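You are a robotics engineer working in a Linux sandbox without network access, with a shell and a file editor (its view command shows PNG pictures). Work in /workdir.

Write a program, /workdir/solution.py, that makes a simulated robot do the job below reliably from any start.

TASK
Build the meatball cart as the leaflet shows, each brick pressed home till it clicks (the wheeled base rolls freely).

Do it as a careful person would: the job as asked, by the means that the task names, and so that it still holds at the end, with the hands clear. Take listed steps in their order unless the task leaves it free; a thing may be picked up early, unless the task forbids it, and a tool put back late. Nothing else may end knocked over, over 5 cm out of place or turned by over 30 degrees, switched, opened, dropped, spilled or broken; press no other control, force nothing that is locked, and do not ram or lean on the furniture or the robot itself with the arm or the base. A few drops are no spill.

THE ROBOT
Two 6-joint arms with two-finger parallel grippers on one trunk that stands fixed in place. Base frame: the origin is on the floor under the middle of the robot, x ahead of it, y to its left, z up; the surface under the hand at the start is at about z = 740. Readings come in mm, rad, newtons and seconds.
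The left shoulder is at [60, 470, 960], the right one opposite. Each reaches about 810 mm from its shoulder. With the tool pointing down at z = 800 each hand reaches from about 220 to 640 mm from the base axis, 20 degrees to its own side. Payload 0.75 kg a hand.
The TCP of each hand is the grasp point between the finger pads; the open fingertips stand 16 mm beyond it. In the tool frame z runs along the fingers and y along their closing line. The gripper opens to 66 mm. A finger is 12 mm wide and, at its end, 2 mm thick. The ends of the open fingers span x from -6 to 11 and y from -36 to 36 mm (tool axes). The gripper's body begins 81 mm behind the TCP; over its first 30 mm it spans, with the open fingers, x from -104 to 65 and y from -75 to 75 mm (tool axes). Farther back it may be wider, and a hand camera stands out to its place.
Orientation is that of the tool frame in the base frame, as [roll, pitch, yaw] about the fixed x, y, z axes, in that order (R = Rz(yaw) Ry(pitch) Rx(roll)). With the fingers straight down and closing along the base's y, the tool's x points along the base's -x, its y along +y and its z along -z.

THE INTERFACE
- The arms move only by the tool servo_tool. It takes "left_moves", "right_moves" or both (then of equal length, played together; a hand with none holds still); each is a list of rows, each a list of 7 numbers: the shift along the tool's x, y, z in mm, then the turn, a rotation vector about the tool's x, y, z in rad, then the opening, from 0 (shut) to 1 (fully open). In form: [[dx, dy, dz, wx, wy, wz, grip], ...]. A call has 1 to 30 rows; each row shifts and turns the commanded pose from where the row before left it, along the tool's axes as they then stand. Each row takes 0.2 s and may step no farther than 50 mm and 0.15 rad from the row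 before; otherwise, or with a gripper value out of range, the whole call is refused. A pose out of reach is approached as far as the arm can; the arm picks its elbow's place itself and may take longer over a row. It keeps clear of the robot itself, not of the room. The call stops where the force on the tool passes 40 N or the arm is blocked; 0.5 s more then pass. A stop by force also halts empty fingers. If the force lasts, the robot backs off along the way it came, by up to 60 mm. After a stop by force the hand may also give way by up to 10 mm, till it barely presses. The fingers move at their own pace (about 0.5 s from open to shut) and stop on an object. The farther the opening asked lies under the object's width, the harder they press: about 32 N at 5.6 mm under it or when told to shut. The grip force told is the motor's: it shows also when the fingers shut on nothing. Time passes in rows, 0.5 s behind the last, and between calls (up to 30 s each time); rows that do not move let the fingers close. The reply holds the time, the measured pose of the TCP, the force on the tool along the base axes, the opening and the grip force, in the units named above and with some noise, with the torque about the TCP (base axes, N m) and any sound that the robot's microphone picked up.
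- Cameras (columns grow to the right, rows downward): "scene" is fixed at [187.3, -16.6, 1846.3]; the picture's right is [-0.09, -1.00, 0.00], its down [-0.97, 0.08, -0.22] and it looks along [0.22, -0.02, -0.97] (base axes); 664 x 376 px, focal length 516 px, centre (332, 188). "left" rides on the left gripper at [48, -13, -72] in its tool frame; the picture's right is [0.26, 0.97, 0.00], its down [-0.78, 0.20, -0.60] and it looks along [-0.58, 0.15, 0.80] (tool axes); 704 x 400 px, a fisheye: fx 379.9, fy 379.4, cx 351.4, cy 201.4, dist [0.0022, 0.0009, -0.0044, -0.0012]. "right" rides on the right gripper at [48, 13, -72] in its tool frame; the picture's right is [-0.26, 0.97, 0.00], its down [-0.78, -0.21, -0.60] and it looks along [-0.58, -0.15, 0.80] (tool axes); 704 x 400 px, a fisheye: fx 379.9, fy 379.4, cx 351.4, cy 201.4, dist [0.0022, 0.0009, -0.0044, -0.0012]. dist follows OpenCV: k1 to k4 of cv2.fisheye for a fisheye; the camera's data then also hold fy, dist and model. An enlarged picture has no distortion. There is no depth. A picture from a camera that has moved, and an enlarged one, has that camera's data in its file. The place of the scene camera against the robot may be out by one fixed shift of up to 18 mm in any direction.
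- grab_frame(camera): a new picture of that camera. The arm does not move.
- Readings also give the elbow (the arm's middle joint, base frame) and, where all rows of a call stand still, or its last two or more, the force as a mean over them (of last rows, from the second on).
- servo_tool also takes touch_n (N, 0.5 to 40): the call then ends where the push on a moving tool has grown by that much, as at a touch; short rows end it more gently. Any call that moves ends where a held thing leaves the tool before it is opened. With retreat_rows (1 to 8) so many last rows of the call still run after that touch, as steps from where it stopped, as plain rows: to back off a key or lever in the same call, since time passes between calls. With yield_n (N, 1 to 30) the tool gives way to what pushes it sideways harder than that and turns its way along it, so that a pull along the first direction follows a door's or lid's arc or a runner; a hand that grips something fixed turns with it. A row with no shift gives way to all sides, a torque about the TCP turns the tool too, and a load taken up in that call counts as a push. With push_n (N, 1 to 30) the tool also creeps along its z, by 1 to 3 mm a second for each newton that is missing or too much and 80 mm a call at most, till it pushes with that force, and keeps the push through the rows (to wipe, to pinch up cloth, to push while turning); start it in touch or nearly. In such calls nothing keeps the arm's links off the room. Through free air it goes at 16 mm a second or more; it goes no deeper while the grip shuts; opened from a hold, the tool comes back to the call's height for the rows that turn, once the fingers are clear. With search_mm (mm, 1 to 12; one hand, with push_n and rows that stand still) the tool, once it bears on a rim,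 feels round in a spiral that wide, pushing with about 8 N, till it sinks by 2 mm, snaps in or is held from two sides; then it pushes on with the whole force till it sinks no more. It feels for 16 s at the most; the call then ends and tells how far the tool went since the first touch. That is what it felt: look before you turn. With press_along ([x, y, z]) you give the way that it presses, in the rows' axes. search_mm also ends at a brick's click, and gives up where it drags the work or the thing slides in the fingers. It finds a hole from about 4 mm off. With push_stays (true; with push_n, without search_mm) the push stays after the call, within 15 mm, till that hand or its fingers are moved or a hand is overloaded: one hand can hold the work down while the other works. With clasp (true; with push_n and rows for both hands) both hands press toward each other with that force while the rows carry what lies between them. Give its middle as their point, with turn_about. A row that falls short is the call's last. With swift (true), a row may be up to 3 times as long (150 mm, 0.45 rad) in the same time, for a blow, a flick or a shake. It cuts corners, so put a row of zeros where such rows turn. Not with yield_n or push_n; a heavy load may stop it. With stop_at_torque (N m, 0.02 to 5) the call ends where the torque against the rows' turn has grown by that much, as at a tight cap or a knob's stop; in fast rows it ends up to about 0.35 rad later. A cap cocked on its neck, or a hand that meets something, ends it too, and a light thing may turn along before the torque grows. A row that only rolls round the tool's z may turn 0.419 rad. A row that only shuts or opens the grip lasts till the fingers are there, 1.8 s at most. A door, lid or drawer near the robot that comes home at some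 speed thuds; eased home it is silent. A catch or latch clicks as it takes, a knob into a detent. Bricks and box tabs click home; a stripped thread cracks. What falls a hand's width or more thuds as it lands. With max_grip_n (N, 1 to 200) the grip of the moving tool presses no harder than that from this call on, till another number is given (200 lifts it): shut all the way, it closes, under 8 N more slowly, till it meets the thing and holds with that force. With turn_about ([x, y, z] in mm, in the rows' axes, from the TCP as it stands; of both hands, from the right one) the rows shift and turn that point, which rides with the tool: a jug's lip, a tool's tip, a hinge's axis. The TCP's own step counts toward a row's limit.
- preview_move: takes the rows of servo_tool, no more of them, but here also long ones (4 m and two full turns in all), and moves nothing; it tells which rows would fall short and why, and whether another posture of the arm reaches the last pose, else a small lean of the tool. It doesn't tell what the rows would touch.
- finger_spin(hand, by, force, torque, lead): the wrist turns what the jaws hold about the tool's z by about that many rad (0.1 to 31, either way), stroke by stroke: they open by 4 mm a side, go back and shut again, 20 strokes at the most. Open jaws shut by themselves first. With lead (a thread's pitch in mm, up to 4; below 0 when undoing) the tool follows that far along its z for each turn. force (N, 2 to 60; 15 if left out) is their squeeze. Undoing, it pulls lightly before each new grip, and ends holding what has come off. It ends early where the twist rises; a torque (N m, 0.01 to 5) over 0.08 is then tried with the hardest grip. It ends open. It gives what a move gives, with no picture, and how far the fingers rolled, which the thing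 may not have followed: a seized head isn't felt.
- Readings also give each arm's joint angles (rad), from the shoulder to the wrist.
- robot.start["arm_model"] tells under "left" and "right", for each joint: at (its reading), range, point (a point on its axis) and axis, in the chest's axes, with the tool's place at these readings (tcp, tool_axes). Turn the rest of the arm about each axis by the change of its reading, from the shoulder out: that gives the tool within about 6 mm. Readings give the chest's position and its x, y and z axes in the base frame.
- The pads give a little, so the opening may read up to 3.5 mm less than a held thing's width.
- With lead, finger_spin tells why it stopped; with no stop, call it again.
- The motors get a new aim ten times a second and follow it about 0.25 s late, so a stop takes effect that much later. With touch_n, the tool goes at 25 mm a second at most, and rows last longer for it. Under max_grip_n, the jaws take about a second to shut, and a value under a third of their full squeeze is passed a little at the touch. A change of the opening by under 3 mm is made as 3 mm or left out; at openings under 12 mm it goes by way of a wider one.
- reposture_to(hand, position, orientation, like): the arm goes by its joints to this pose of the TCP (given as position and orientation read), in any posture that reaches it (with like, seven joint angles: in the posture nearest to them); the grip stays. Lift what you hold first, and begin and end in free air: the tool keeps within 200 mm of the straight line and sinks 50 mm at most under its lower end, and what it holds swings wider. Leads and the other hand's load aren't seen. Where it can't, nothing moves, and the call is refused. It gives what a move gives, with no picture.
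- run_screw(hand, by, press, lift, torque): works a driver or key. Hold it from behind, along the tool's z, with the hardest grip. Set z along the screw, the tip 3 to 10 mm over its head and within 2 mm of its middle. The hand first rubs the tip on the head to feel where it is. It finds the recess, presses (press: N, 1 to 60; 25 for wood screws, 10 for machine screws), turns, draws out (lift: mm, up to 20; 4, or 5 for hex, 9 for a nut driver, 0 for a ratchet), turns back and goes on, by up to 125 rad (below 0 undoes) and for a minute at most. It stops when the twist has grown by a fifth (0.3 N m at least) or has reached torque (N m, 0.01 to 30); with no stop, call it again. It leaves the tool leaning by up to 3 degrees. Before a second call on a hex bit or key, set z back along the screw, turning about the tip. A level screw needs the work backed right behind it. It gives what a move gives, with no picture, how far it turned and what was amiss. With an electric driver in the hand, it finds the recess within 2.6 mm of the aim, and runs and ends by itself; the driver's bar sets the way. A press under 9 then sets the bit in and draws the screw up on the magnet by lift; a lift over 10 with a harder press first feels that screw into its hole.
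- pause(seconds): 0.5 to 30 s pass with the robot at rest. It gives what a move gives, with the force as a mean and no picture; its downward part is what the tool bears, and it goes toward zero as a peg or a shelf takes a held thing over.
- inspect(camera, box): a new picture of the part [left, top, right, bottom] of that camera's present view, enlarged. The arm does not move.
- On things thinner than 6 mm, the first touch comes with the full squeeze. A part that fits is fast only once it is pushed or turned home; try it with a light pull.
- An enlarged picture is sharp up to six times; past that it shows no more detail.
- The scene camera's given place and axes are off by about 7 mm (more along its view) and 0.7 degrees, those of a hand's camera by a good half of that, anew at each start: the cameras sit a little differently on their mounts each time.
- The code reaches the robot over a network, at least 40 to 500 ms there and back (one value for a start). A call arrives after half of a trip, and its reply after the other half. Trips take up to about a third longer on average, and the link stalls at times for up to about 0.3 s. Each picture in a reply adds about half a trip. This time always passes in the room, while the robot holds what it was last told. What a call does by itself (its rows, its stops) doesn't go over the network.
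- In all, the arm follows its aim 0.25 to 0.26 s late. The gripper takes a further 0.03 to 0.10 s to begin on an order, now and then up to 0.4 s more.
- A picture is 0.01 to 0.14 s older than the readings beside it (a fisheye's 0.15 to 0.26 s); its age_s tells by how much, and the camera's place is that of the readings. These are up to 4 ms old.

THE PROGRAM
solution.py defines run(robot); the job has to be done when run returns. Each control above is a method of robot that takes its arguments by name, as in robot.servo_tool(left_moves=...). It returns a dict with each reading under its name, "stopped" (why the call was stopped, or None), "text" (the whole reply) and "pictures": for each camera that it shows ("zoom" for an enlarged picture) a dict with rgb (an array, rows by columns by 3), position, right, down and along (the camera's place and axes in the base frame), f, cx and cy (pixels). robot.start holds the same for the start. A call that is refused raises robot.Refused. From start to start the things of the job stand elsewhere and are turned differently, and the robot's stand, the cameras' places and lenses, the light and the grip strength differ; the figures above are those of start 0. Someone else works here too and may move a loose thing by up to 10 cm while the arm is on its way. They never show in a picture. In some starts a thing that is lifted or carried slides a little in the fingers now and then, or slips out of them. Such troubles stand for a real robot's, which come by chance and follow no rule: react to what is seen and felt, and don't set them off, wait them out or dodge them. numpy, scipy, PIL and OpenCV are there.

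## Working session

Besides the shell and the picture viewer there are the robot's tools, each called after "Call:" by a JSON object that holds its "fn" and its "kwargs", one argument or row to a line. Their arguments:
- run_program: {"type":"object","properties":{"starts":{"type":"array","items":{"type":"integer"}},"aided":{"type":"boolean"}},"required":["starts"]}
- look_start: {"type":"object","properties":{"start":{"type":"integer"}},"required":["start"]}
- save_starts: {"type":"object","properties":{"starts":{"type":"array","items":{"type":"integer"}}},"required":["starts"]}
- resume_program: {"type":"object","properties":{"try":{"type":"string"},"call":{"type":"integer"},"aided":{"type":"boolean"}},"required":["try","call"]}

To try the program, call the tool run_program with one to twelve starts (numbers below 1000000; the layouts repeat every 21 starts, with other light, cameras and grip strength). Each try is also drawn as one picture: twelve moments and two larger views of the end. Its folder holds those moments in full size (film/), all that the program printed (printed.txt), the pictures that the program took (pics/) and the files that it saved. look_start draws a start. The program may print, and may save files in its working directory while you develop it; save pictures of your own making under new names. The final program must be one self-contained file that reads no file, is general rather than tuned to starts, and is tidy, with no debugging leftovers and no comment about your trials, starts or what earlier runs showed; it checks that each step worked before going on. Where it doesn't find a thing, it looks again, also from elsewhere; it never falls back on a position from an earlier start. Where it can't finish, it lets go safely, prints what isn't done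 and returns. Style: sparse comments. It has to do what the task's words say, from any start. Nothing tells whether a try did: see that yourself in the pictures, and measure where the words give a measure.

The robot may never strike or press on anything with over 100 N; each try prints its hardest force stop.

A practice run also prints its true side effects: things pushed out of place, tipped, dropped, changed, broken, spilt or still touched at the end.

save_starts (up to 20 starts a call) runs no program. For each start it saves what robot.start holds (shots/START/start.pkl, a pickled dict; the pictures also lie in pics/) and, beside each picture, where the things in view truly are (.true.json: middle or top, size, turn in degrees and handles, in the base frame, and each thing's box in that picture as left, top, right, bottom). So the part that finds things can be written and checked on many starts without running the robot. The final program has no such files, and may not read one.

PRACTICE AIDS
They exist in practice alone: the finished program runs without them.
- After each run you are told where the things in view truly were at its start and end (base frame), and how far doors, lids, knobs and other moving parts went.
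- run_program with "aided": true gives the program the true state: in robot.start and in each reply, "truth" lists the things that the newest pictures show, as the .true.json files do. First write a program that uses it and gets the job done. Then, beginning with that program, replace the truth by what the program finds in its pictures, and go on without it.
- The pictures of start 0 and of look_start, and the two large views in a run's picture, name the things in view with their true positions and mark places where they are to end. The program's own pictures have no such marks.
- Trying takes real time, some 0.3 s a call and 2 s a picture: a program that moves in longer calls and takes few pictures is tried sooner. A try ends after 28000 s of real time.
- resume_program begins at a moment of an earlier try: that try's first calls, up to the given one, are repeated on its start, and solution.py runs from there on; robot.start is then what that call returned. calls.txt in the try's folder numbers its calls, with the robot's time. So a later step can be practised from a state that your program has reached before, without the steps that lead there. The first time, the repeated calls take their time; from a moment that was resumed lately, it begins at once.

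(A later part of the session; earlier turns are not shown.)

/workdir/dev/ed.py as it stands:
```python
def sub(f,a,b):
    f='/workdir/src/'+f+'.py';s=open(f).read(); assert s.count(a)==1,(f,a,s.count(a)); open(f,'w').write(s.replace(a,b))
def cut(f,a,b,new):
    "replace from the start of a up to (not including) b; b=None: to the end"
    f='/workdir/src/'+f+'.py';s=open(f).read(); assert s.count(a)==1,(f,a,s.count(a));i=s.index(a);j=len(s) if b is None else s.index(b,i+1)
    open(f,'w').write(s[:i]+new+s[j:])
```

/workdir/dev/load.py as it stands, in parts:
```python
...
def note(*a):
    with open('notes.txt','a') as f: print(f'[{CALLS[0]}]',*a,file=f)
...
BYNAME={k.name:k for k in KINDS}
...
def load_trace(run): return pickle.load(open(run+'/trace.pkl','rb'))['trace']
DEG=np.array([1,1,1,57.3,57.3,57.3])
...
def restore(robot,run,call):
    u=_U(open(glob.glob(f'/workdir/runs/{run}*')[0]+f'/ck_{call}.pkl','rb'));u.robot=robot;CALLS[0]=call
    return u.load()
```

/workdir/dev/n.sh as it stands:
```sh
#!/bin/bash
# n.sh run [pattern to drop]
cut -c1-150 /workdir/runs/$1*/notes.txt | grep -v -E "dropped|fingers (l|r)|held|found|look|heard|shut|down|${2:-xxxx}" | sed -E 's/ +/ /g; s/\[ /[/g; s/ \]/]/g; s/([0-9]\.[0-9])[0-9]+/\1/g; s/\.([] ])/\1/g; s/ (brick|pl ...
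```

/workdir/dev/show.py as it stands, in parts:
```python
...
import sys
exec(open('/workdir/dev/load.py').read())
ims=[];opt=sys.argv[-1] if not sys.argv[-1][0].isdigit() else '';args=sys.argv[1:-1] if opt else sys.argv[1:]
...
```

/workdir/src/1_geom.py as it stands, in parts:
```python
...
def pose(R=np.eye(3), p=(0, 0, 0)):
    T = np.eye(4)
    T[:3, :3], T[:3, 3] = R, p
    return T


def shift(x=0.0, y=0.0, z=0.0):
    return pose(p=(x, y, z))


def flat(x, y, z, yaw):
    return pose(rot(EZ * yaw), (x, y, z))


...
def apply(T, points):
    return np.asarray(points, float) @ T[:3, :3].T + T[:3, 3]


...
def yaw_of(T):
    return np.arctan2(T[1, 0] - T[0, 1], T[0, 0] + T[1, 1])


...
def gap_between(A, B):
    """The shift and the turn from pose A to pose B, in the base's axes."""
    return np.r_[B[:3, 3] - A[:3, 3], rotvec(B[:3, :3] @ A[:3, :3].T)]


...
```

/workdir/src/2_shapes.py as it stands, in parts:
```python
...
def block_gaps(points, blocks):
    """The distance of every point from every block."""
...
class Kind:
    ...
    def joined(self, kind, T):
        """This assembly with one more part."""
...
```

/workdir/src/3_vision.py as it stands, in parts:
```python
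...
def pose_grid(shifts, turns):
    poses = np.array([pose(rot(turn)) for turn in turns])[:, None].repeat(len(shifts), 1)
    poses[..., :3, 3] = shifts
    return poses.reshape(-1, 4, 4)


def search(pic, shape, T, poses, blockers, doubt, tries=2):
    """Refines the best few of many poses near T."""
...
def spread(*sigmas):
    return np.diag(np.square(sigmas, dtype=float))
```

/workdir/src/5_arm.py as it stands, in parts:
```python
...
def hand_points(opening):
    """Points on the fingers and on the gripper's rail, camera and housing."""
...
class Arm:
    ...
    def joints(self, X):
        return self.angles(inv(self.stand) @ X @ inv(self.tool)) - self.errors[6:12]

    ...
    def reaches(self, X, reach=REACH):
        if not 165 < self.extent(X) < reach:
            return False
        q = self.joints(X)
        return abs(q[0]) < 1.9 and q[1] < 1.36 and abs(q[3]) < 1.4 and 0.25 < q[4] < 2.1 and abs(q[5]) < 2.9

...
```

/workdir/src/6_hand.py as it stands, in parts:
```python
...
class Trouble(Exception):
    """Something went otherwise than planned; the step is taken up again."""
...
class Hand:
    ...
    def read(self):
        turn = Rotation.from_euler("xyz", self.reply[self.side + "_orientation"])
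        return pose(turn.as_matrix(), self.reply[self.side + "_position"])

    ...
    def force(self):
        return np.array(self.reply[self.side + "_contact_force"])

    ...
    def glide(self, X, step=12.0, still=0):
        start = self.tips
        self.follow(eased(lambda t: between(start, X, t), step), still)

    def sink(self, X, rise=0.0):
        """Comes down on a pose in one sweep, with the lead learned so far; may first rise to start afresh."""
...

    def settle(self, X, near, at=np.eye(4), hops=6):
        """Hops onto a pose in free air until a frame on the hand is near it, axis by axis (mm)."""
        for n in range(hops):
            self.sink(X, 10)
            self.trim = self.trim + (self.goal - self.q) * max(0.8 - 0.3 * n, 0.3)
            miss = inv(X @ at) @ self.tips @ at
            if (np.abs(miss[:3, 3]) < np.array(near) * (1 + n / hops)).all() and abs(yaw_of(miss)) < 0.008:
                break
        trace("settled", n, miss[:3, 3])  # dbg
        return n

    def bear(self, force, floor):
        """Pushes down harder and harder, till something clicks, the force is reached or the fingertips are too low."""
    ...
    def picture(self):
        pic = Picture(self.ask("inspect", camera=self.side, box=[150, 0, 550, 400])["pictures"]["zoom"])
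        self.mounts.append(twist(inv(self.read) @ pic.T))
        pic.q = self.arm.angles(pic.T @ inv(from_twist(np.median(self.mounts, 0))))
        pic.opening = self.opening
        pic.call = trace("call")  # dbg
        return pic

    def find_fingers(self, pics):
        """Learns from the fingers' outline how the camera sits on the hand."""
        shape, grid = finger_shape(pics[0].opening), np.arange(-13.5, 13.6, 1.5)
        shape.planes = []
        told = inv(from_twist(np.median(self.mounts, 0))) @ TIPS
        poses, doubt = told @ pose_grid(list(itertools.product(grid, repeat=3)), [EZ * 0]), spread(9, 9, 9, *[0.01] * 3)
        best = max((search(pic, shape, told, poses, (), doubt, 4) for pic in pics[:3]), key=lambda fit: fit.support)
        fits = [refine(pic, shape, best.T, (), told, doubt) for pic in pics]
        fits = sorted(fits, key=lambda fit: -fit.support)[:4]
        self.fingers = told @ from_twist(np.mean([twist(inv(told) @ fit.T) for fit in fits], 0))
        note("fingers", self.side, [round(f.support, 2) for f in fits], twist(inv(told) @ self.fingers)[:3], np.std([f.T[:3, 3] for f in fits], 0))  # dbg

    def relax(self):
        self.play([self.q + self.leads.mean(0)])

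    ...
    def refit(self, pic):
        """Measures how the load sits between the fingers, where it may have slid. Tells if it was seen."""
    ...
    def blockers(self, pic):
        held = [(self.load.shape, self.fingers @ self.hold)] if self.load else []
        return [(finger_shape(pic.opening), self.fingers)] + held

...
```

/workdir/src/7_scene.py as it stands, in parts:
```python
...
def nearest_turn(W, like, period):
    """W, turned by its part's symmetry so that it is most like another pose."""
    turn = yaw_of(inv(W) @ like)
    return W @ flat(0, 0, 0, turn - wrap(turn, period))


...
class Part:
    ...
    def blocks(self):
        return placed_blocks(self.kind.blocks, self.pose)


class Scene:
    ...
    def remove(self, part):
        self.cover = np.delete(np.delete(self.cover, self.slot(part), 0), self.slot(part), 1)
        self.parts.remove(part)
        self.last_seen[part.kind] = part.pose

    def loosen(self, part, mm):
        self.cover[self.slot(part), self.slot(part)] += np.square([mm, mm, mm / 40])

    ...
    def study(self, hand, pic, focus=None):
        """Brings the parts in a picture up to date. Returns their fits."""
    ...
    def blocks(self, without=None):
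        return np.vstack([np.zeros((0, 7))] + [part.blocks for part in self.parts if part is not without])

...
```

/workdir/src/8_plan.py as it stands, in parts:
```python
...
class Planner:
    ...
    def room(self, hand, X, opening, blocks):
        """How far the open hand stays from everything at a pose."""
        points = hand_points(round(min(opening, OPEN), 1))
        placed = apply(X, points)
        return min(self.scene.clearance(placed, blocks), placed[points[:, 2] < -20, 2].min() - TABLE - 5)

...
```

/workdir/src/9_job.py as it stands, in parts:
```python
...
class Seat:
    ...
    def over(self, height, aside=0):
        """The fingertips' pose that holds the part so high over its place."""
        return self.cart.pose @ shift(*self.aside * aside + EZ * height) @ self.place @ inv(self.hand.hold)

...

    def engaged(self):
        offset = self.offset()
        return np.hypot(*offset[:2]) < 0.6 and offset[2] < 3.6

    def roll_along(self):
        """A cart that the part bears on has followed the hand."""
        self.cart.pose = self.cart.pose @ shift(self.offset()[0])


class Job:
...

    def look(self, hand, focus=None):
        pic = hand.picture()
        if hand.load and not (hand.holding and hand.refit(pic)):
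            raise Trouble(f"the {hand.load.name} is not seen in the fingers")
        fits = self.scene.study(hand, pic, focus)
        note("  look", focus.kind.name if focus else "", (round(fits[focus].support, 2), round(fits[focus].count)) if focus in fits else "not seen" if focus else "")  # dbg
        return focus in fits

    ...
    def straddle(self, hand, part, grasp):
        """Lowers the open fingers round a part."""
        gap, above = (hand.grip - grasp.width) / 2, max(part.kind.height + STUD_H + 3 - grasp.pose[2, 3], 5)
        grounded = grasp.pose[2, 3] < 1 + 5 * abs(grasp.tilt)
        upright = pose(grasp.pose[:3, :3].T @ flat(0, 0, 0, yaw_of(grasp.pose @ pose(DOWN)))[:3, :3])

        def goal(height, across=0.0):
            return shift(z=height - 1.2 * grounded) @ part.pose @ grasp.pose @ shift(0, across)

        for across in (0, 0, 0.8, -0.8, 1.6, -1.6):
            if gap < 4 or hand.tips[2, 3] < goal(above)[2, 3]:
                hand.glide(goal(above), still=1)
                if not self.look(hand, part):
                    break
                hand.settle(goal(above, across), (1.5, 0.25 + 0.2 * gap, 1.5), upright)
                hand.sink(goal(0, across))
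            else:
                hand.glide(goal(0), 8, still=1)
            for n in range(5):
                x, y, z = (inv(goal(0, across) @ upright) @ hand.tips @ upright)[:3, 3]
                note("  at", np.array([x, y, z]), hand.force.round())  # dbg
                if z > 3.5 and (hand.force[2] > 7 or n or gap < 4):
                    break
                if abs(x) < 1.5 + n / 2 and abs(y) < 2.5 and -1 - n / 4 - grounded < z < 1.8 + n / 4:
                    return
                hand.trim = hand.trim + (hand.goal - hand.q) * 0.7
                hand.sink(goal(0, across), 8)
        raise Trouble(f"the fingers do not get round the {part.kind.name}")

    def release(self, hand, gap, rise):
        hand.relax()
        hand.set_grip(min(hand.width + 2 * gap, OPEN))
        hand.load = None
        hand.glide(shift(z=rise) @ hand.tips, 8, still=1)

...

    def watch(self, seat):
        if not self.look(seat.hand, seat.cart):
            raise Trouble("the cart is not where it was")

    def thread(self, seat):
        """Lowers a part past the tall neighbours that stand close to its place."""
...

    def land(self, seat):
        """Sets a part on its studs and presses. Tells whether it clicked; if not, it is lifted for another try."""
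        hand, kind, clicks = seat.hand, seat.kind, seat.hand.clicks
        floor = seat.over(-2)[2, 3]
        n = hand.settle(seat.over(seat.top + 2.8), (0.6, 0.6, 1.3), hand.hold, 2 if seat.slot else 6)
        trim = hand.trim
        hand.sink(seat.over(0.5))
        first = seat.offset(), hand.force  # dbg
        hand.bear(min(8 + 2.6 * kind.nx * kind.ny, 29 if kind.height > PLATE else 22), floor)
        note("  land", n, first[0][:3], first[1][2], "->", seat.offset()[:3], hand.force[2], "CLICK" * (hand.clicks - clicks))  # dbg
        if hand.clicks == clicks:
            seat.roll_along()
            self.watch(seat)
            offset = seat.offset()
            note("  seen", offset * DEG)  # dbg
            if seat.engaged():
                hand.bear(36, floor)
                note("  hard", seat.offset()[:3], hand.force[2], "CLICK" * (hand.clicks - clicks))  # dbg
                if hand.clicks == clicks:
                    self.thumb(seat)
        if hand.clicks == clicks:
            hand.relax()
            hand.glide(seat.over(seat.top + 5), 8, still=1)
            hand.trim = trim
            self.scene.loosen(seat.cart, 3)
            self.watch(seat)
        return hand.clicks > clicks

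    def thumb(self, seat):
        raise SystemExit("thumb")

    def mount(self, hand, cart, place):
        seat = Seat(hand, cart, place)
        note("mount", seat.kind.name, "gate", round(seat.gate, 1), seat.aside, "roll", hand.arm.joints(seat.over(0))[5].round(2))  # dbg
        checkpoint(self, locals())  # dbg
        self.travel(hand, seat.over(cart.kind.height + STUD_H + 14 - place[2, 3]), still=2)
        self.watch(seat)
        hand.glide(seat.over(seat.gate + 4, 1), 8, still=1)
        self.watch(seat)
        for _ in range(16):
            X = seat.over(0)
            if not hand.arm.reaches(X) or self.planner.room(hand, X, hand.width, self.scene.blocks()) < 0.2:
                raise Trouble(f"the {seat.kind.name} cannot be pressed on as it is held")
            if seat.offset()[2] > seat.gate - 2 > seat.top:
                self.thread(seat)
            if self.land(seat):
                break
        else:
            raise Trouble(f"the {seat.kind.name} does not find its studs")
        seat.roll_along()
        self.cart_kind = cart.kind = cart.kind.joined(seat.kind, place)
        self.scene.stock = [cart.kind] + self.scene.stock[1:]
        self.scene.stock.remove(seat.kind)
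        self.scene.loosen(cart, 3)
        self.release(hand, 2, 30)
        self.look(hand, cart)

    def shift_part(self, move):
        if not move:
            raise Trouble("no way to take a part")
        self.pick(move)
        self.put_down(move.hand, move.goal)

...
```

Call:
{"fn": "run_program", "kwargs": {
  "starts": [2,5]
}}

```text
start 2: the program ran to its end; ended at 530 s after 327 calls; force stops 0; side effects: none; picture: runs/021_start2/film.png
truly, at the start (base frame, mm): dark grey wheeled base middle [443.0, -74.0, 758.0], turned -68.0 degrees; blue two-by-four brick middle [296.0, -195.0, 752.0], turned -151.0 degrees; blue two-by-four brick middle [547.0, 230.0, 752.0], turned 74.0 degrees; white one-by-four brick middle [443.0, 196.0, 752.0], turned 169.0 degrees; light green round brick middle [394.0, -291.0, 752.0], turned 14.0 degrees; yellow three-by-four building plate middle [411.0, -640.0, 745.0], turned -149.0 degrees; yellow three-by-four building plate middle [395.0, 127.0, 745.0], turned 72.0 degrees; grey round brick middle [473.0, -390.0, 752.0], turned -104.0 degrees; black two-by-two building plate middle [576.0, -210.0, 745.0], turned 111.0 degrees; orange two-by-two brick middle [565.0, 4.0, 752.0], turned 146.0 degrees; white round brick middle [326.0, -319.0, 752.0], turned 134.0 degrees; red round brick middle [555.0, 148.0, 752.0], turned 0.0 degrees; brown round brick middle [230.0, 12.0, 752.0], turned -25.0 degrees; white one-by-four window frame middle [292.0, 2.0, 761.0], turned 26.0 degrees; white one-by-four window frame middle [451.0, -200.0, 761.0], turned 120.0 degrees; red two-by-eight building plate middle [579.0, -352.0, 745.0], turned 23.0 degrees
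truly, at the end (base frame, mm): dark grey wheeled base middle [526.0, -558.0, 758.0], turned -167.0 degrees; blue two-by-four brick middle [479.0, -568.0, 784.0], turned 103.0 degrees; blue two-by-four brick middle [572.0, -547.0, 784.0], turned -78.0 degrees; white one-by-four brick middle [531.0, -581.0, 784.0], turned 12.0 degrees; light green round brick middle [522.0, -542.0, 784.0], turned 13.0 degrees; yellow three-by-four building plate middle [353.0, -597.0, 745.0], turned 150.0 degrees; yellow three-by-four building plate middle [395.0, 127.0, 745.0], turned 72.0 degrees; grey round brick middle [473.0, -390.0, 752.0], turned -104.0 degrees; black two-by-two building plate middle [576.0, -210.0, 745.0], turned 111.0 degrees; orange two-by-two brick middle [565.0, 4.0, 752.0], turned 146.0 degrees; white round brick middle [326.0, -319.0, 752.0], turned 134.0 degrees; red round brick middle [555.0, 148.0, 752.0], turned 0.0 degrees; brown round brick middle [230.0, 12.0, 752.0], turned -25.0 degrees; white one-by-four window frame middle [292.0, 2.0, 761.0], turned 26.0 degrees; white one-by-four window frame middle [451.0, -200.0, 761.0], turned 120.0 degrees; red two-by-eight building plate middle [579.0, -352.0, 745.0], turned 23.0 degrees
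EXIT gave up

start 5: the program crashed; ended at 446 s after 260 calls; force stops 0; side effects: gerobak is still touched; gerobak is still touched; gerobak is still touched; picture: runs/021_start5/film.png
truly, at the start (base frame, mm): dark grey wheeled base middle [665.0, 373.0, 758.0], turned -33.0 degrees; blue two-by-four brick middle [498.0, 268.0, 752.0], turned -42.0 degrees; blue two-by-four brick middle [392.0, 462.0, 752.0], turned -87.0 degrees; white one-by-four brick middle [483.0, 4.0, 752.0], turned 85.0 degrees; light green round brick middle [632.0, -326.0, 752.0], turned -159.0 degrees; yellow three-by-four building plate middle [365.0, -371.0, 745.0], turned -81.0 degrees; yellow three-by-four building plate middle [497.0, 480.0, 745.0], turned -131.0 degrees; grey round brick middle [434.0, -27.0, 752.0], turned -111.0 degrees; black two-by-two building plate middle [603.0, 139.0, 745.0], turned -121.0 degrees; orange two-by-two brick middle [587.0, 59.0, 752.0], turned -5.0 degrees; white round brick middle [622.0, -56.0, 752.0], turned 79.0 degrees; red round brick middle [308.0, 471.0, 752.0], turned 132.0 degrees; white one-by-four window frame middle [373.0, 323.0, 761.0], turned 5.0 degrees; white one-by-four window frame middle [405.0, -87.0, 761.0], turned 20.0 degrees; red two-by-eight building plate middle [569.0, -152.0, 745.0], turned 30.0 degrees; red two-by-three sloped brick middle [544.0, 377.0, 752.0], turned 78.0 degrees
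truly, at the end (base frame, mm): dark grey wheeled base middle [406.0, 515.0, 758.0], turned -91.0 degrees; blue two-by-four brick middle [405.0, 467.0, 784.0], turned 179.0 degrees; blue two-by-four brick middle [407.0, 563.0, 784.0], turned 179.0 degrees; white one-by-four brick middle [430.0, 514.0, 784.0], turned 89.0 degrees; light green round brick middle [390.0, 515.0, 784.0], turned 89.0 degrees; yellow three-by-four building plate middle [365.0, -371.0, 745.0], turned -81.0 degrees; yellow three-by-four building plate middle [405.0, 475.0, 796.0], turned 179.0 degrees; grey round brick middle [434.0, -27.0, 752.0], turned -111.0 degrees; black two-by-two building plate middle [603.0, 139.0, 745.0], turned -121.0 degrees; orange two-by-two brick middle [587.0, 59.0, 752.0], turned -5.0 degrees; white round brick middle [622.0, -56.0, 752.0], turned 79.0 degrees; red round brick middle [308.0, 471.0, 752.0], turned 132.0 degrees; white one-by-four window frame middle [373.0, 323.0, 761.0], turned 5.0 degrees; white one-by-four window frame middle [405.0, -87.0, 761.0], turned 20.0 degrees; red two-by-eight building plate middle [569.0, -152.0, 745.0], turned 30.0 degrees; red two-by-three sloped brick middle [544.0, 377.0, 752.0], turned 78.0 degrees
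Traceback (most recent call last):
  File "/workdir/src/9_job.py", line 332, in persist
    if action(*args):
       ~~~~~~^^^^^^^
  File "/workdir/src/9_job.py", line 302, in add
    self.mount(move.hand, cart, move.goal)
    ~~~~~~~~~~^^^^^^^^^^^^^^^^^^^^^^^^^^^^
  File "/workdir/src/9_job.py", line 265, in mount
    raise Trouble(f"the {seat.kind.name} cannot be pressed on as it is held")
<run_path>.Trouble: the yellow 3x4 plate cannot be pressed on as it is held

During handling of the above exception, another exception occurred:

Traceback (most recent call last):
  File "solution.py", line 4, in run
    try: main(Counted(robot))
         ~~~~^^^^^^^^^^^^^^^^
  File "solution.py", line 17, in main
    J.persist(J.add,kind,place);note('DONE',n,kind.name,'cpu',round(time.process_time()))
    ~~~~~~~~~^^^^^^^^^^^^^^^^^^
  File "/workdir/src/9_job.py", line 336, in persist
    self.recover()
    ~~~~~~~~~~~~^^
  File "/workdir/src/9_job.py", line 327, in recover
    self.stow(hand)
    ~~~~~~~~~^^^^^^
  File "/workdir/src/9_job.py", line 314, in stow
    self.put_down(hand, move.goal)
    ~~~~~~~~~~~~~^^^^^^^^^^^^^^^^^
  File "/workdir/src/9_job.py", line 195, in put_down
    self.look(hand)
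    ~~~~~~~~~^^^^^^
  File "/workdir/src/9_job.py", line 92, in look
    raise Trouble(f"the {hand.load.name} is not seen in the fingers")
<run_path>.Trouble: the yellow 3x4 plate is not seen in the fingers
```

```bash
cd /workdir; dev/n.sh 021_start2 | head -90; echo; dev/n.sh 021_start5
```

```text
36 missing []
36 pick wheeled base right [443 -77] cost 27 tilt -0.0 off 0 z 24.6 open 66.0
43 at [-0.4 0.5 -0.7] [-5 -5 4]
46 put wheeled base [520 -560]
53 pick blue 2x4 right [295 -197] cost 2 tilt -0.0 off 0 z 9.7 open 45.6
56 at [1.7 0.4 0.9] [1 0 4]
57 at [0.4 0.2 0.3] [1 2 4]
60 mount blue 2x4 gate 4.3 [0 0 0] roll 1.1
69 land 0 [1.2 -0.2 3.2] 8.7 -> [-1.7 -0.5 -0.5] 26.1 CLICK
73 DONE 0 blue 2x4 cpu 29
73 pick blue 2x4 left [549 225] cost 8 tilt -0.4 off 0 z 6.2 open 45.6
76 at [0.8 4.6 1.5] [-13 6 5]
77 at [-0.2 0.7 0.6] [-15 5 5]
80 put blue 2x4 [400 -70]
87 pick blue 2x4 right [402 -74] cost 2 tilt -0.0 off 0 z 9.7 open 45.6
92 at [0.0 -2.0 0.8] [2 2 4]
95 mount blue 2x4 gate 4.3 [0 0 0] roll 1.2
107 land 1 [1.4 0.5 3.7] 8.6 -> [0.7 0.1 3.1] 30.1 
108 seen [0.6 1.4 3.6 -0.1 -0.0 0.7]
116 land 0 [2.3 -0.5 4.1] 9.3 -> [-0.9 -0.9 -0.3] 26.5 CLICK
120 DONE 1 blue 2x4 cpu 36
120 pick white 1x4 left [445 192] cost 7 tilt -0.2 off 0 z 6.2 open 29.6
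123 at [1.2 -0.5 0.8] [-0 0 4]
126 put white 1x4 [380 -50]
133 pick white 1x4 right [381 -52] cost 2 tilt -0.0 off 0 z 9.7 open 29.6
138 at [0.7 -1.9 2.4] [-0 -2 4]
139 at [-0.0 0.1 0.5] [-0 -0 4]
142 mount white 1x4 gate 19.2 [0 0 0] roll -0.4
150 thread 1 [-0.9 1.1 18.5 0 1.0 0.1] [-8 1 10]
157 thread 2 [0.6 1.5 13.8 0.2 0.0 0.1] [-3 2 3]
162 land 1 [2.1 -0.0 2.9] 8.4 -> [0.0 -0.4 -0.4] 17.1 CLICK
166 DONE 2 white 1x4 cpu 40
166 pick green round right [392 -294] cost 1 tilt -0.0 off 0 z 9.7 open 45.6
169 at [-0.4 1.0 2.3] [-0 1 4]
170 at [0.9 1.1 0.4] [2 1 4]
173 mount green round gate 4.3 [0 0 0] roll -0.3
183 land 2 [1.0 -0.2 3.1] 8.2 -> [-0.1 -0.4 0.0] 17.3 CLICK
187 DONE 3 green round cpu 42
187 pick yellow 3x4 right [406 -643] cost 6 tilt -0.0 off 4 z 0.8 open 61.6
190 at [1.1 0.0 0.2] [-5 2 5]
193 mount yellow 3x4 gate 4.3 [0 0 0] roll 1.1
197 put yellow 3x4 [350 -600]
204 pick yellow 3x4 right [350 -599] cost 6 tilt -0.0 off 4 z 0.8 open 61.6
207 at [-1.2 0.8 0.3] [0 -1 11]
210 mount yellow 3x4 gate 4.3 [0 0 0] roll 1.1
214 put yellow 3x4 [350 -600]
221 pick yellow 3x4 right [350 -599] cost 6 tilt -0.0 off 4 z 0.8 open 61.6
224 at [-0.8 0.5 0.4] [-0 0 12]
227 mount yellow 3x4 gate 4.3 [0 0 0] roll 1.1
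231 put yellow 3x4 [350 -600]
238 pick yellow 3x4 right [350 -600] cost 6 tilt -0.0 off 4 z 0.8 open 61.6
241 at [-0.6 -0.4 0.4] [-2 -0 12]
244 mount yellow 3x4 gate 4.3 [0 0 0] roll 1.1
248 put yellow 3x4 [350 -600]
255 pick yellow 3x4 right [349 -600] cost 6 tilt -0.0 off 4 z 0.8 open 61.6
258 at [-1.3 0.3 0.3] [2 -1 10]
261 mount yellow 3x4 gate 4.3 [0 0 0] roll 1.1
265 put yellow 3x4 [350 -600]
272 pick yellow 3x4 right [350 -599] cost 6 tilt -0.0 off 4 z 0.8 open 61.6
275 at [-2 -1.1 0.3] [0 0 11]
276 at [-3.3 -0.7 -0.1] [-6 2 15]
277 at [-2.3 0.7 -0.0] [-8 3 16]
280 mount yellow 3x4 gate 4.3 [0 0 0] roll 1.1
284 put yellow 3x4 [350 -600]
291 pick yellow 3x4 right [350 -600] cost 6 tilt -0.0 off 4 z 0.8 open 61.6
294 at [-3.0 -0.3 -0.0] [-3 1 14]
295 at [-4.7 -0.9 0.2] [-11 4 16]
296 at [-1.6 0.3 0.0] [-7 4 19]
299 mount yellow 3x4 gate 4.3 [0 0 0] roll 1.1
303 put yellow 3x4 [350 -600]
310 pick yellow 3x4 right [349 -598] cost 6 tilt -0.0 off 4 z 0.8 open 61.6
313 at [-0.9 1.1 0.2] [1 -1 13]
316 mount yellow 3x4 gate 4.3 [0 0 0] roll 1.1
320 put yellow 3x4 [350 -600]

36 missing []
36 pick wheeled base left [660 382] cost 32 tilt 0.2 off 0 z 24.6 open 66.0
42 at [1.1 1.2 -0.8] [-0 0 4]
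45 put wheeled base [400 190]
53 pick blue 2x4 left [494 276] cost 2 tilt -0.0 off 0 z 9.7 open 45.6
56 at [1.0 -1.5 0.3] [2 -1 4]
59 mount blue 2x4 gate 4.3 [0 0 0] roll -1.1
69 land 1 [1.4 -0.2 3.5] 9.4 -> [0.4 0.0 0] 26.9 CLICK
73 DONE 0 blue 2x4 cpu 32
73 pick blue 2x4 left [386 469] cost 2 tilt -0.0 off 0 z 9.7 open 45.6
76 at [0.2 0.1 -0.3] [-1 -0 4]
79 mount blue 2x4 gate 4.3 [0 0 0] roll -1.2
91 land 2 [2.7 -0.2 4.7] 10.9 -> [1 -0.3 3.9] 28.6 
92 seen [-0.5 -0.7 4.7 0.0 -0.4 -0.4]
100 land 0 [3.6 0.7 5.0] 10.4 -> [2.4 0.9 4.3] 28.5 
101 seen [0.4 0.9 4.9 -0.0 -0.5 0.2]
109 land 0 [3.4 -0.1 5.0] 9.3 -> [4.2 0.1 4.4] 29.0 
110 seen [-0.6 -0.0 5.0 0.1 -0.9 -0.3]
120 land 2 [2.3 0.2 5.0] 10.8 -> [3.8 0.2 4.0] 29.0 
121 seen [-0.5 0.1 4.7 0.1 -0.7 -0.0]
134 land 4 [2.4 -0.8 5.1] 9.7 -> [1.1 -0.9 4.4] 28.9 
135 seen [-0.2 -1.4 4.6 0.4 -0.3 -0.3]
144 land 2 [2.5 0.2 4] 7.3 -> [-0.5 0.1 0.5] 18.1 CLICK
148 DONE 1 blue 2x4 cpu 37
148 pick white 1x4 left [482 11] cost 9 tilt 0.4 off 0 z 6.2 open 29.6
151 at [-1.7 -2.2 2.4] [-12 11 5]
152 at [-1.5 -1.0 2] [-7 6 4]
155 put white 1x4 [380 520]
162 pick white 1x4 left [383 519] cost 1 tilt -0.0 off 0 z 9.7 open 29.6
165 at [0.4 -0.2 -0.8] [3 1 4]
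168 mount white 1x4 gate 19.2 [0 0 0] roll 0.2
177 thread 2 [-2.5 0.8 15.9 0.7 1.2 0.5] [2 -2 4]
181 land 0 [-0.8 -0.1 3.5] 11.2 -> [0.8 -0.3 2.6] 17.4 CLICK
185 DONE 2 white 1x4 cpu 40
185 pick green round right [635 -317] cost 6 tilt -0.2 off 0 z 6.2 open 45.6
188 at [-1.3 1.2 -2.6] [-12 -3 5]
189 at [-1.3 0.8 -0.7] [-8 -2 4]
192 put green round [370 40]
200 pick green round left [373 43] cost 2 tilt -0.0 off 0 z 9.7 open 45.6
204 at [-2.4 -0.6 -0.2] [-1 0 5]
205 at [2.2 -1.4 -0.4] [1 -1 4]
206 at [-0.3 -3.3 -1.5] [0 1 4]
207 at [-2.5 -0.9 -1.2] [-4 5 4]
210 mount green round gate 4.3 [0 0 0] roll -0.0
219 land 1 [1.1 0.0 3.6] 6.4 -> [0.2 0.2 0.0] 17.9 CLICK
223 DONE 3 green round cpu 46
223 pick yellow 3x4 left [490 487] cost 6 tilt -0.0 off 4 z 0.8 open 61.6
226 at [-2.4 2.1 1.1] [-4 0 9]
227 at [-2.3 1.8 1.0] [-14 -1 14]
228 at [-1.1 0.9 0.6] [-13 -0 15]
231 mount yellow 3x4 gate 4.3 [0 0 0] roll 1.9
241 land 1 [1.6 -0.2 3.0] 8.7 -> [2.0 -0.0 2.4] 21.5 
242 seen [0.8 0.2 2.7 0.3 -0.6 0.0]
253 land 3 [1.2 1.0 2.8] 6.0 -> [1.3 1.0 1.9] 22.0 
254 seen [1.2 0.1 2.3 0.2 -0.0 0.1]
257 put yellow 3x4 [400 480]
```

```bash
cd /workdir; cat > dev/rel.py <<'E'
import sys
exec(open('/workdir/dev/load.py').read())
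for run in sys.argv[1:]:
    run=glob.glob(f'/workdir/runs/{run}*')[0];TR=load_trace(run)
    seen={int(l[1:l.index(']')]):l.split()[1] for l in open(run+'/notes.txt') if ' seen ' in l or ' thread ' in l}
    for c in seen:
        h=[t for t in TR if t[0]=='held' and t[2]==c];k=[t for t in TR if t[0]=='track' and t[2]==c and t[9]]
        if not h or not k: continue
        n=0 if isinstance(k[0][3],str) else k[0][3]
        rel=inv(k[0][4])@h[0][4]
        place=min((T for _,kind,T in LEAFLET if kind.name==h[0][3]),key=lambda T:np.linalg.norm(T[:3,3]-rel[:3,3]))
        g=gap_between(nearest_turn(place,rel,BYNAME[h[0][3]].period),rel)
        print(c,seen[c],h[0][3][:8],g*DEG,'sup',round(h[0][5],2),round(k[0][5],2),round(k[0][7]))
E
python3 dev/rel.py 021_start2 021_start5; grep -E "^\[(8[0-9]|9[0-9]|10[0-3]|23[0-9]|24[0-9])\].*held" runs/021_start5/notes.txt | cut -c1-110; grep TROUBLE runs/021_start2/notes.txt | head -2; python3 dev/show.py 021_start5 92,110,242 ogz
```

```text
108 seen blue 2x4 [ 1.08  1.97  3.59 -0.08  0.33  0.73] sup 0.79 0.66 73
150 thread white 1x [-1.17  1.03 18.26  0.09  1.01  0.16] sup 0.76 0.73 133
157 thread white 1x [ 0.5   1.46 13.9   0.29  0.04  0.14] sup 0.78 0.7 131
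92 seen blue 2x4 [-0.62 -0.88  4.75  0.04 -0.44 -0.4 ] sup 0.85 0.68 91
101 seen blue 2x4 [ 0.62  0.67  5.46 -0.27 -0.53  0.3 ] sup 0.82 0.73 116
110 seen blue 2x4 [-0.58 -0.19  5.06 -0.02 -0.93 -0.28] sup 0.83 0.66 85
121 seen blue 2x4 [-0.6   0.09  5.11 -0.07 -0.7   0.02] sup 0.83 0.68 102
135 seen blue 2x4 [-0.29 -1.27  4.58  0.26 -0.32 -0.44] sup 0.85 0.67 88
177 thread white 1x [-2.73  0.38 15.63  0.82  1.29  0.53] sup 0.75 0.77 215
242 seen yellow 3 [ 0.08  0.02  2.83  0.3  -0.65  0.1 ] sup 0.82 0.79 161
254 seen yellow 3 [ 0.11 -0.02  2.53  0.16 -0.1   0.14] sup 0.83 0.82 166
[81]   held 0.76 155 [ 0.05 -0.02  3.2  -0.01  1.14 -0.17] | slid 0.87 [-0.59  0.02  4.47  0.17  0.02 -0.11]
[83]   held 0.85 173 [ 0.02  0.03 -0.12 -0.11  0.24 -0.02] | slid 0.85 
[92]   held 0.85 174 [-0.02  0.06 -0.6   0.08  0.25 -0.03] | slid 0.85 
[95]   held 0.86 175 [-0.06  0.04 -0.73  0.13  0.2   0.02] | slid 0.86 
[101]   held 0.82 168 [-0.01  0.03 -1.01 -0.14  0.59 -0.01] | slid 0.83 
[231]   held 0.77 200 [-0.01  0.03  0.56  0.13  0.42 -0.03] | slid 0.79 
[234]   held 0.79 205 [ 0.08  0.02  0.4  -0.01  0.57 -0.18] | slid 0.79 
[236]   held 0.79 207 [ 0.1   0.03  0.35 -0.08  0.64 -0.18] | slid 0.78 
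[242]   held 0.82 214 [ 0.11  0.03  0.28 -0.13  0.71 -0.2 ] | slid 0.82 
[245]   held 0.81 210 [ 0.11  0.02  0.22  0.    0.58 -0.19] | slid 0.8 
[197] TROUBLE the yellow 3x4 plate cannot be pressed on as it is held
[214] TROUBLE the yellow 3x4 plate cannot be pressed on as it is held
```

View /tmp/s.png

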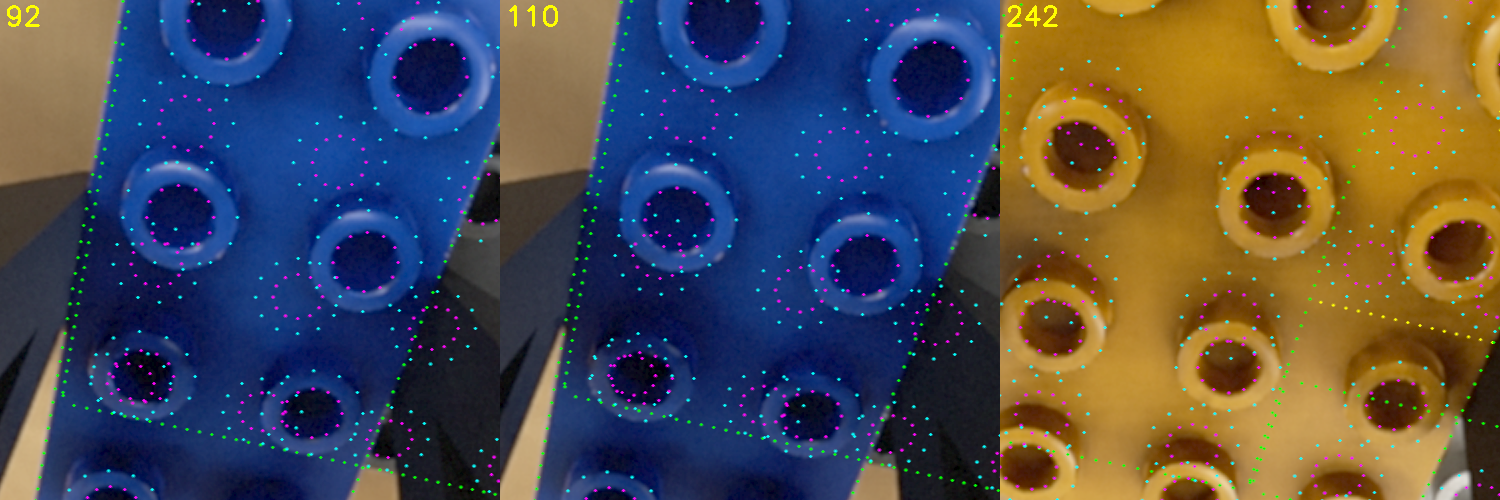

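```bash
cd /workdir; python3 - <<'E'
exec(open('/workdir/dev/load.py').read())
J,x=restore(None,'021_start2',193)
seat=x['seat'];hand=seat.hand;X=seat.over(0)
print(hand.arm.reaches(X),J.planner.room(hand,X,hand.width,J.scene.blocks()),J.planner.room(hand,X,hand.width+4,J.scene.blocks()))
P=apply(inv(seat.cart.pose)@X,hand_points(round(hand.width,1)));g=block_gaps(P,np.array(seat.cart.kind.blocks))
i,j=np.unravel_index(g.argmin(),g.shape);print(P[i],seat.cart.kind.blocks[j],g.min(),inv(seat.cart.pose)@X)
E
```

```text
True 0.31515504688627516 2.0232704404402835
[-63.8  -10.22  51.12] [-48.     0.    -1.57  31.8   15.8    0.    50.8 ] 0.31515504688628937 [[ -0.     1.    -0.   -40.  ]
 [  1.     0.     0.01  -5.21]
 [  0.01  -0.    -1.    51.06]
 [  0.     0.     0.     1.  ]]
```

```bash
cd /workdir; cat > /tmp/e.py <<'E'
exec(open('/workdir/dev/ed.py').read())
cut('9_job',"    def engaged(self):","    def roll_along","""    def measure(self, pic, height):
        \"\"\"The part's offset as one picture shows it, sought at about that height over its place.\"\"\"
        held, grid = self.hand.fingers @ self.hand.hold, np.arange(-4.5, 4.6, 1.5)
        T = held @ inv(shift(z=height) @ self.place)
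        poses = T @ pose_grid(list(itertools.product(grid, grid, (-1.5, 0, 1.5))), [EZ * 0])
        fit = search(pic, self.cart.kind.shape, T, poses, self.hand.blockers(pic), spread(3, 3, 2, 0.015, 0.015, 0.03))
        note("  seen", gap_between(self.place, inv(fit.T) @ held) * DEG, round(fit.support, 2), round(fit.count))  # dbg
        return gap_between(self.place, inv(fit.T) @ held) if fit.support > 0.45 else np.full(6, np.inf)

""")
cut('9_job',"    def look(self","        note(\"  look\"","""    def look(self, hand, focus=None, pic=None):
        fits = self.scene.study(hand, pic or hand.inspect(), focus)
""")
sub('6_hand',"    def find_fingers(self","""    def inspect(self):
        \"\"\"A picture, from which the hold on the load is brought up to date.\"\"\"
        pic = self.picture()
        if self.load and not (self.holding and self.refit(pic)):
            raise Trouble(f"the {self.load.name} is not seen in the fingers")
        return pic

    def find_fingers(self""")
sub('9_job',"""    def watch(self, seat):
        if not self.look(seat.hand, seat.cart):""","""    def watch(self, seat, pic=None):
        if not self.look(seat.hand, seat.cart, pic):""")
cut('9_job',"    def land(self","    def mount","""    def land(self, seat):
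        \"\"\"Sets a part on its studs and presses. Tells whether it has gone onto them; if not, it is lifted again.\"\"\"
        hand, kind, clicks = seat.hand, seat.kind, seat.hand.clicks
        n = hand.settle(seat.over(seat.top + 2.8), (0.6, 0.6, 1.3), hand.hold, 2 if seat.slot else 6)
        hand.sink(seat.over(0.5))
        first = seat.offset(), hand.force  # dbg
        hand.bear(min(8 + 2.6 * kind.nx * kind.ny, 29 if kind.height > PLATE else 22), seat.over(-2)[2, 3])
        note("  land", n, first[0][:3], first[1][2], "->", seat.offset()[:3], hand.force[2], "CLICK" * (hand.clicks - clicks))  # dbg
        seat.roll_along()
        if hand.clicks > clicks:
            return True
        offset = seat.measure(hand.inspect(), 3.5)
        if np.hypot(*offset[:2]) < 0.45 and offset[2] < 4 or hand.clicks > clicks:
            return True
        hand.relax()
        hand.glide(seat.over(seat.top + 5), 8, still=1)
        pic = hand.inspect()
        if seat.measure(pic, 3.5)[2] < STUD_H + 0.8 < seat.offset()[2] - 2:  # the cart has come up with it
            hand.glide(seat.over(0.5), 5, still=1)
            return True
        self.scene.loosen(seat.cart, 3)
        self.watch(seat, pic)
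        return False

    def thumb(self, seat):
        \"\"\"Presses a part home with the shut fingertips. Tells whether it clicked.\"\"\"
        hand, kind, clicks = seat.hand, seat.kind, seat.hand.clicks
        facing = inv(seat.cart.pose @ seat.place) @ hand.tips
        spot = seat.place @ flat(-16 * (kind is SLOPE), 0, kind.height, yaw_of(facing @ pose(DOWN))) @ pose(DOWN)
        hand.grip = 0.0
        for _ in range(3):
            hand.glide(shift(z=STUD_H + 12) @ seat.cart.pose @ spot, 8, still=3)
            hand.settle(shift(z=STUD_H + 7) @ seat.cart.pose @ spot, (1.2, 1.2, 2))
            hand.sink(seat.cart.pose @ spot)
            hand.bear(38, (seat.cart.pose @ spot)[2, 3] - 4)
            note("  thumb", gap_between(seat.cart.pose @ spot, hand.tips)[:3], hand.force, "CLICK" * (hand.clicks - clicks))  # dbg
            hand.relax()
            hand.glide(shift(z=25) @ hand.tips, 8, still=1)
            self.scene.loosen(seat.cart, 3)
            self.look(hand, seat.cart)
            if hand.clicks > clicks:
                return True
        return False

""")
cut('9_job',"        for _ in range(16):","    def shift_part","""        clicks = hand.clicks
        for _ in range(16):
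            X = seat.over(0)
            if not hand.arm.reaches(X) or self.planner.room(hand, X, hand.width + 2, self.scene.blocks()) < 0.3:
                raise Trouble(f"the {seat.kind.name} cannot be pressed on as it is held")
            if seat.offset()[2] > seat.gate - 2 > seat.top:
                self.thread(seat)
            if self.land(seat):
                break
        else:
            raise Trouble(f"the {seat.kind.name} does not find its studs")
        if hand.clicks == clicks:
            hand.bear(36, seat.over(-1.5)[2, 3])
            note("  hard", seat.offset()[:3], hand.force[2], "CLICK" * (hand.clicks - clicks))  # dbg
            seat.roll_along()
        self.cart_kind = cart.kind = cart.kind.joined(seat.kind, place)
        self.scene.stock = [cart.kind] + self.scene.stock[1:]
        self.scene.stock.remove(seat.kind)
        self.scene.loosen(cart, 3)
        self.release(hand, 2, 30)
        self.look(hand, cart)
        if hand.clicks == clicks and not self.thumb(seat):
            print(f"The {seat.kind.name} is on, but did not click.")

""")
sub('9_job',"""                hand.trim = hand.trim + (hand.goal - hand.q) * 0.7
""","""                hand.retrim(0.7, shift(z=z * (hand.force[2] > 8)) @ goal(0, across))
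""")
sub('6_hand',"            self.trim = self.trim + (self.goal - self.q) * max(0.8 - 0.3 * n, 0.3)\n","            self.retrim(max(0.8 - 0.3 * n, 0.3), X)\n")
sub('6_hand',"    def settle(self","""    def retrim(self, gain, X):
        self.trim = self.trim + gain * (self.arm.joints(X) - self.q)

    def settle(self""")
sub('9_job',"height - 1.2 * grounded","height - grounded")
E
python3 /tmp/e.py; sed -i 's/grep -v -E "dropped|/grep -v -E "  at .*\\] \\[.* [3-6]\\.\\]|dropped|/' dev/n.sh
```

```text
(no output)
```

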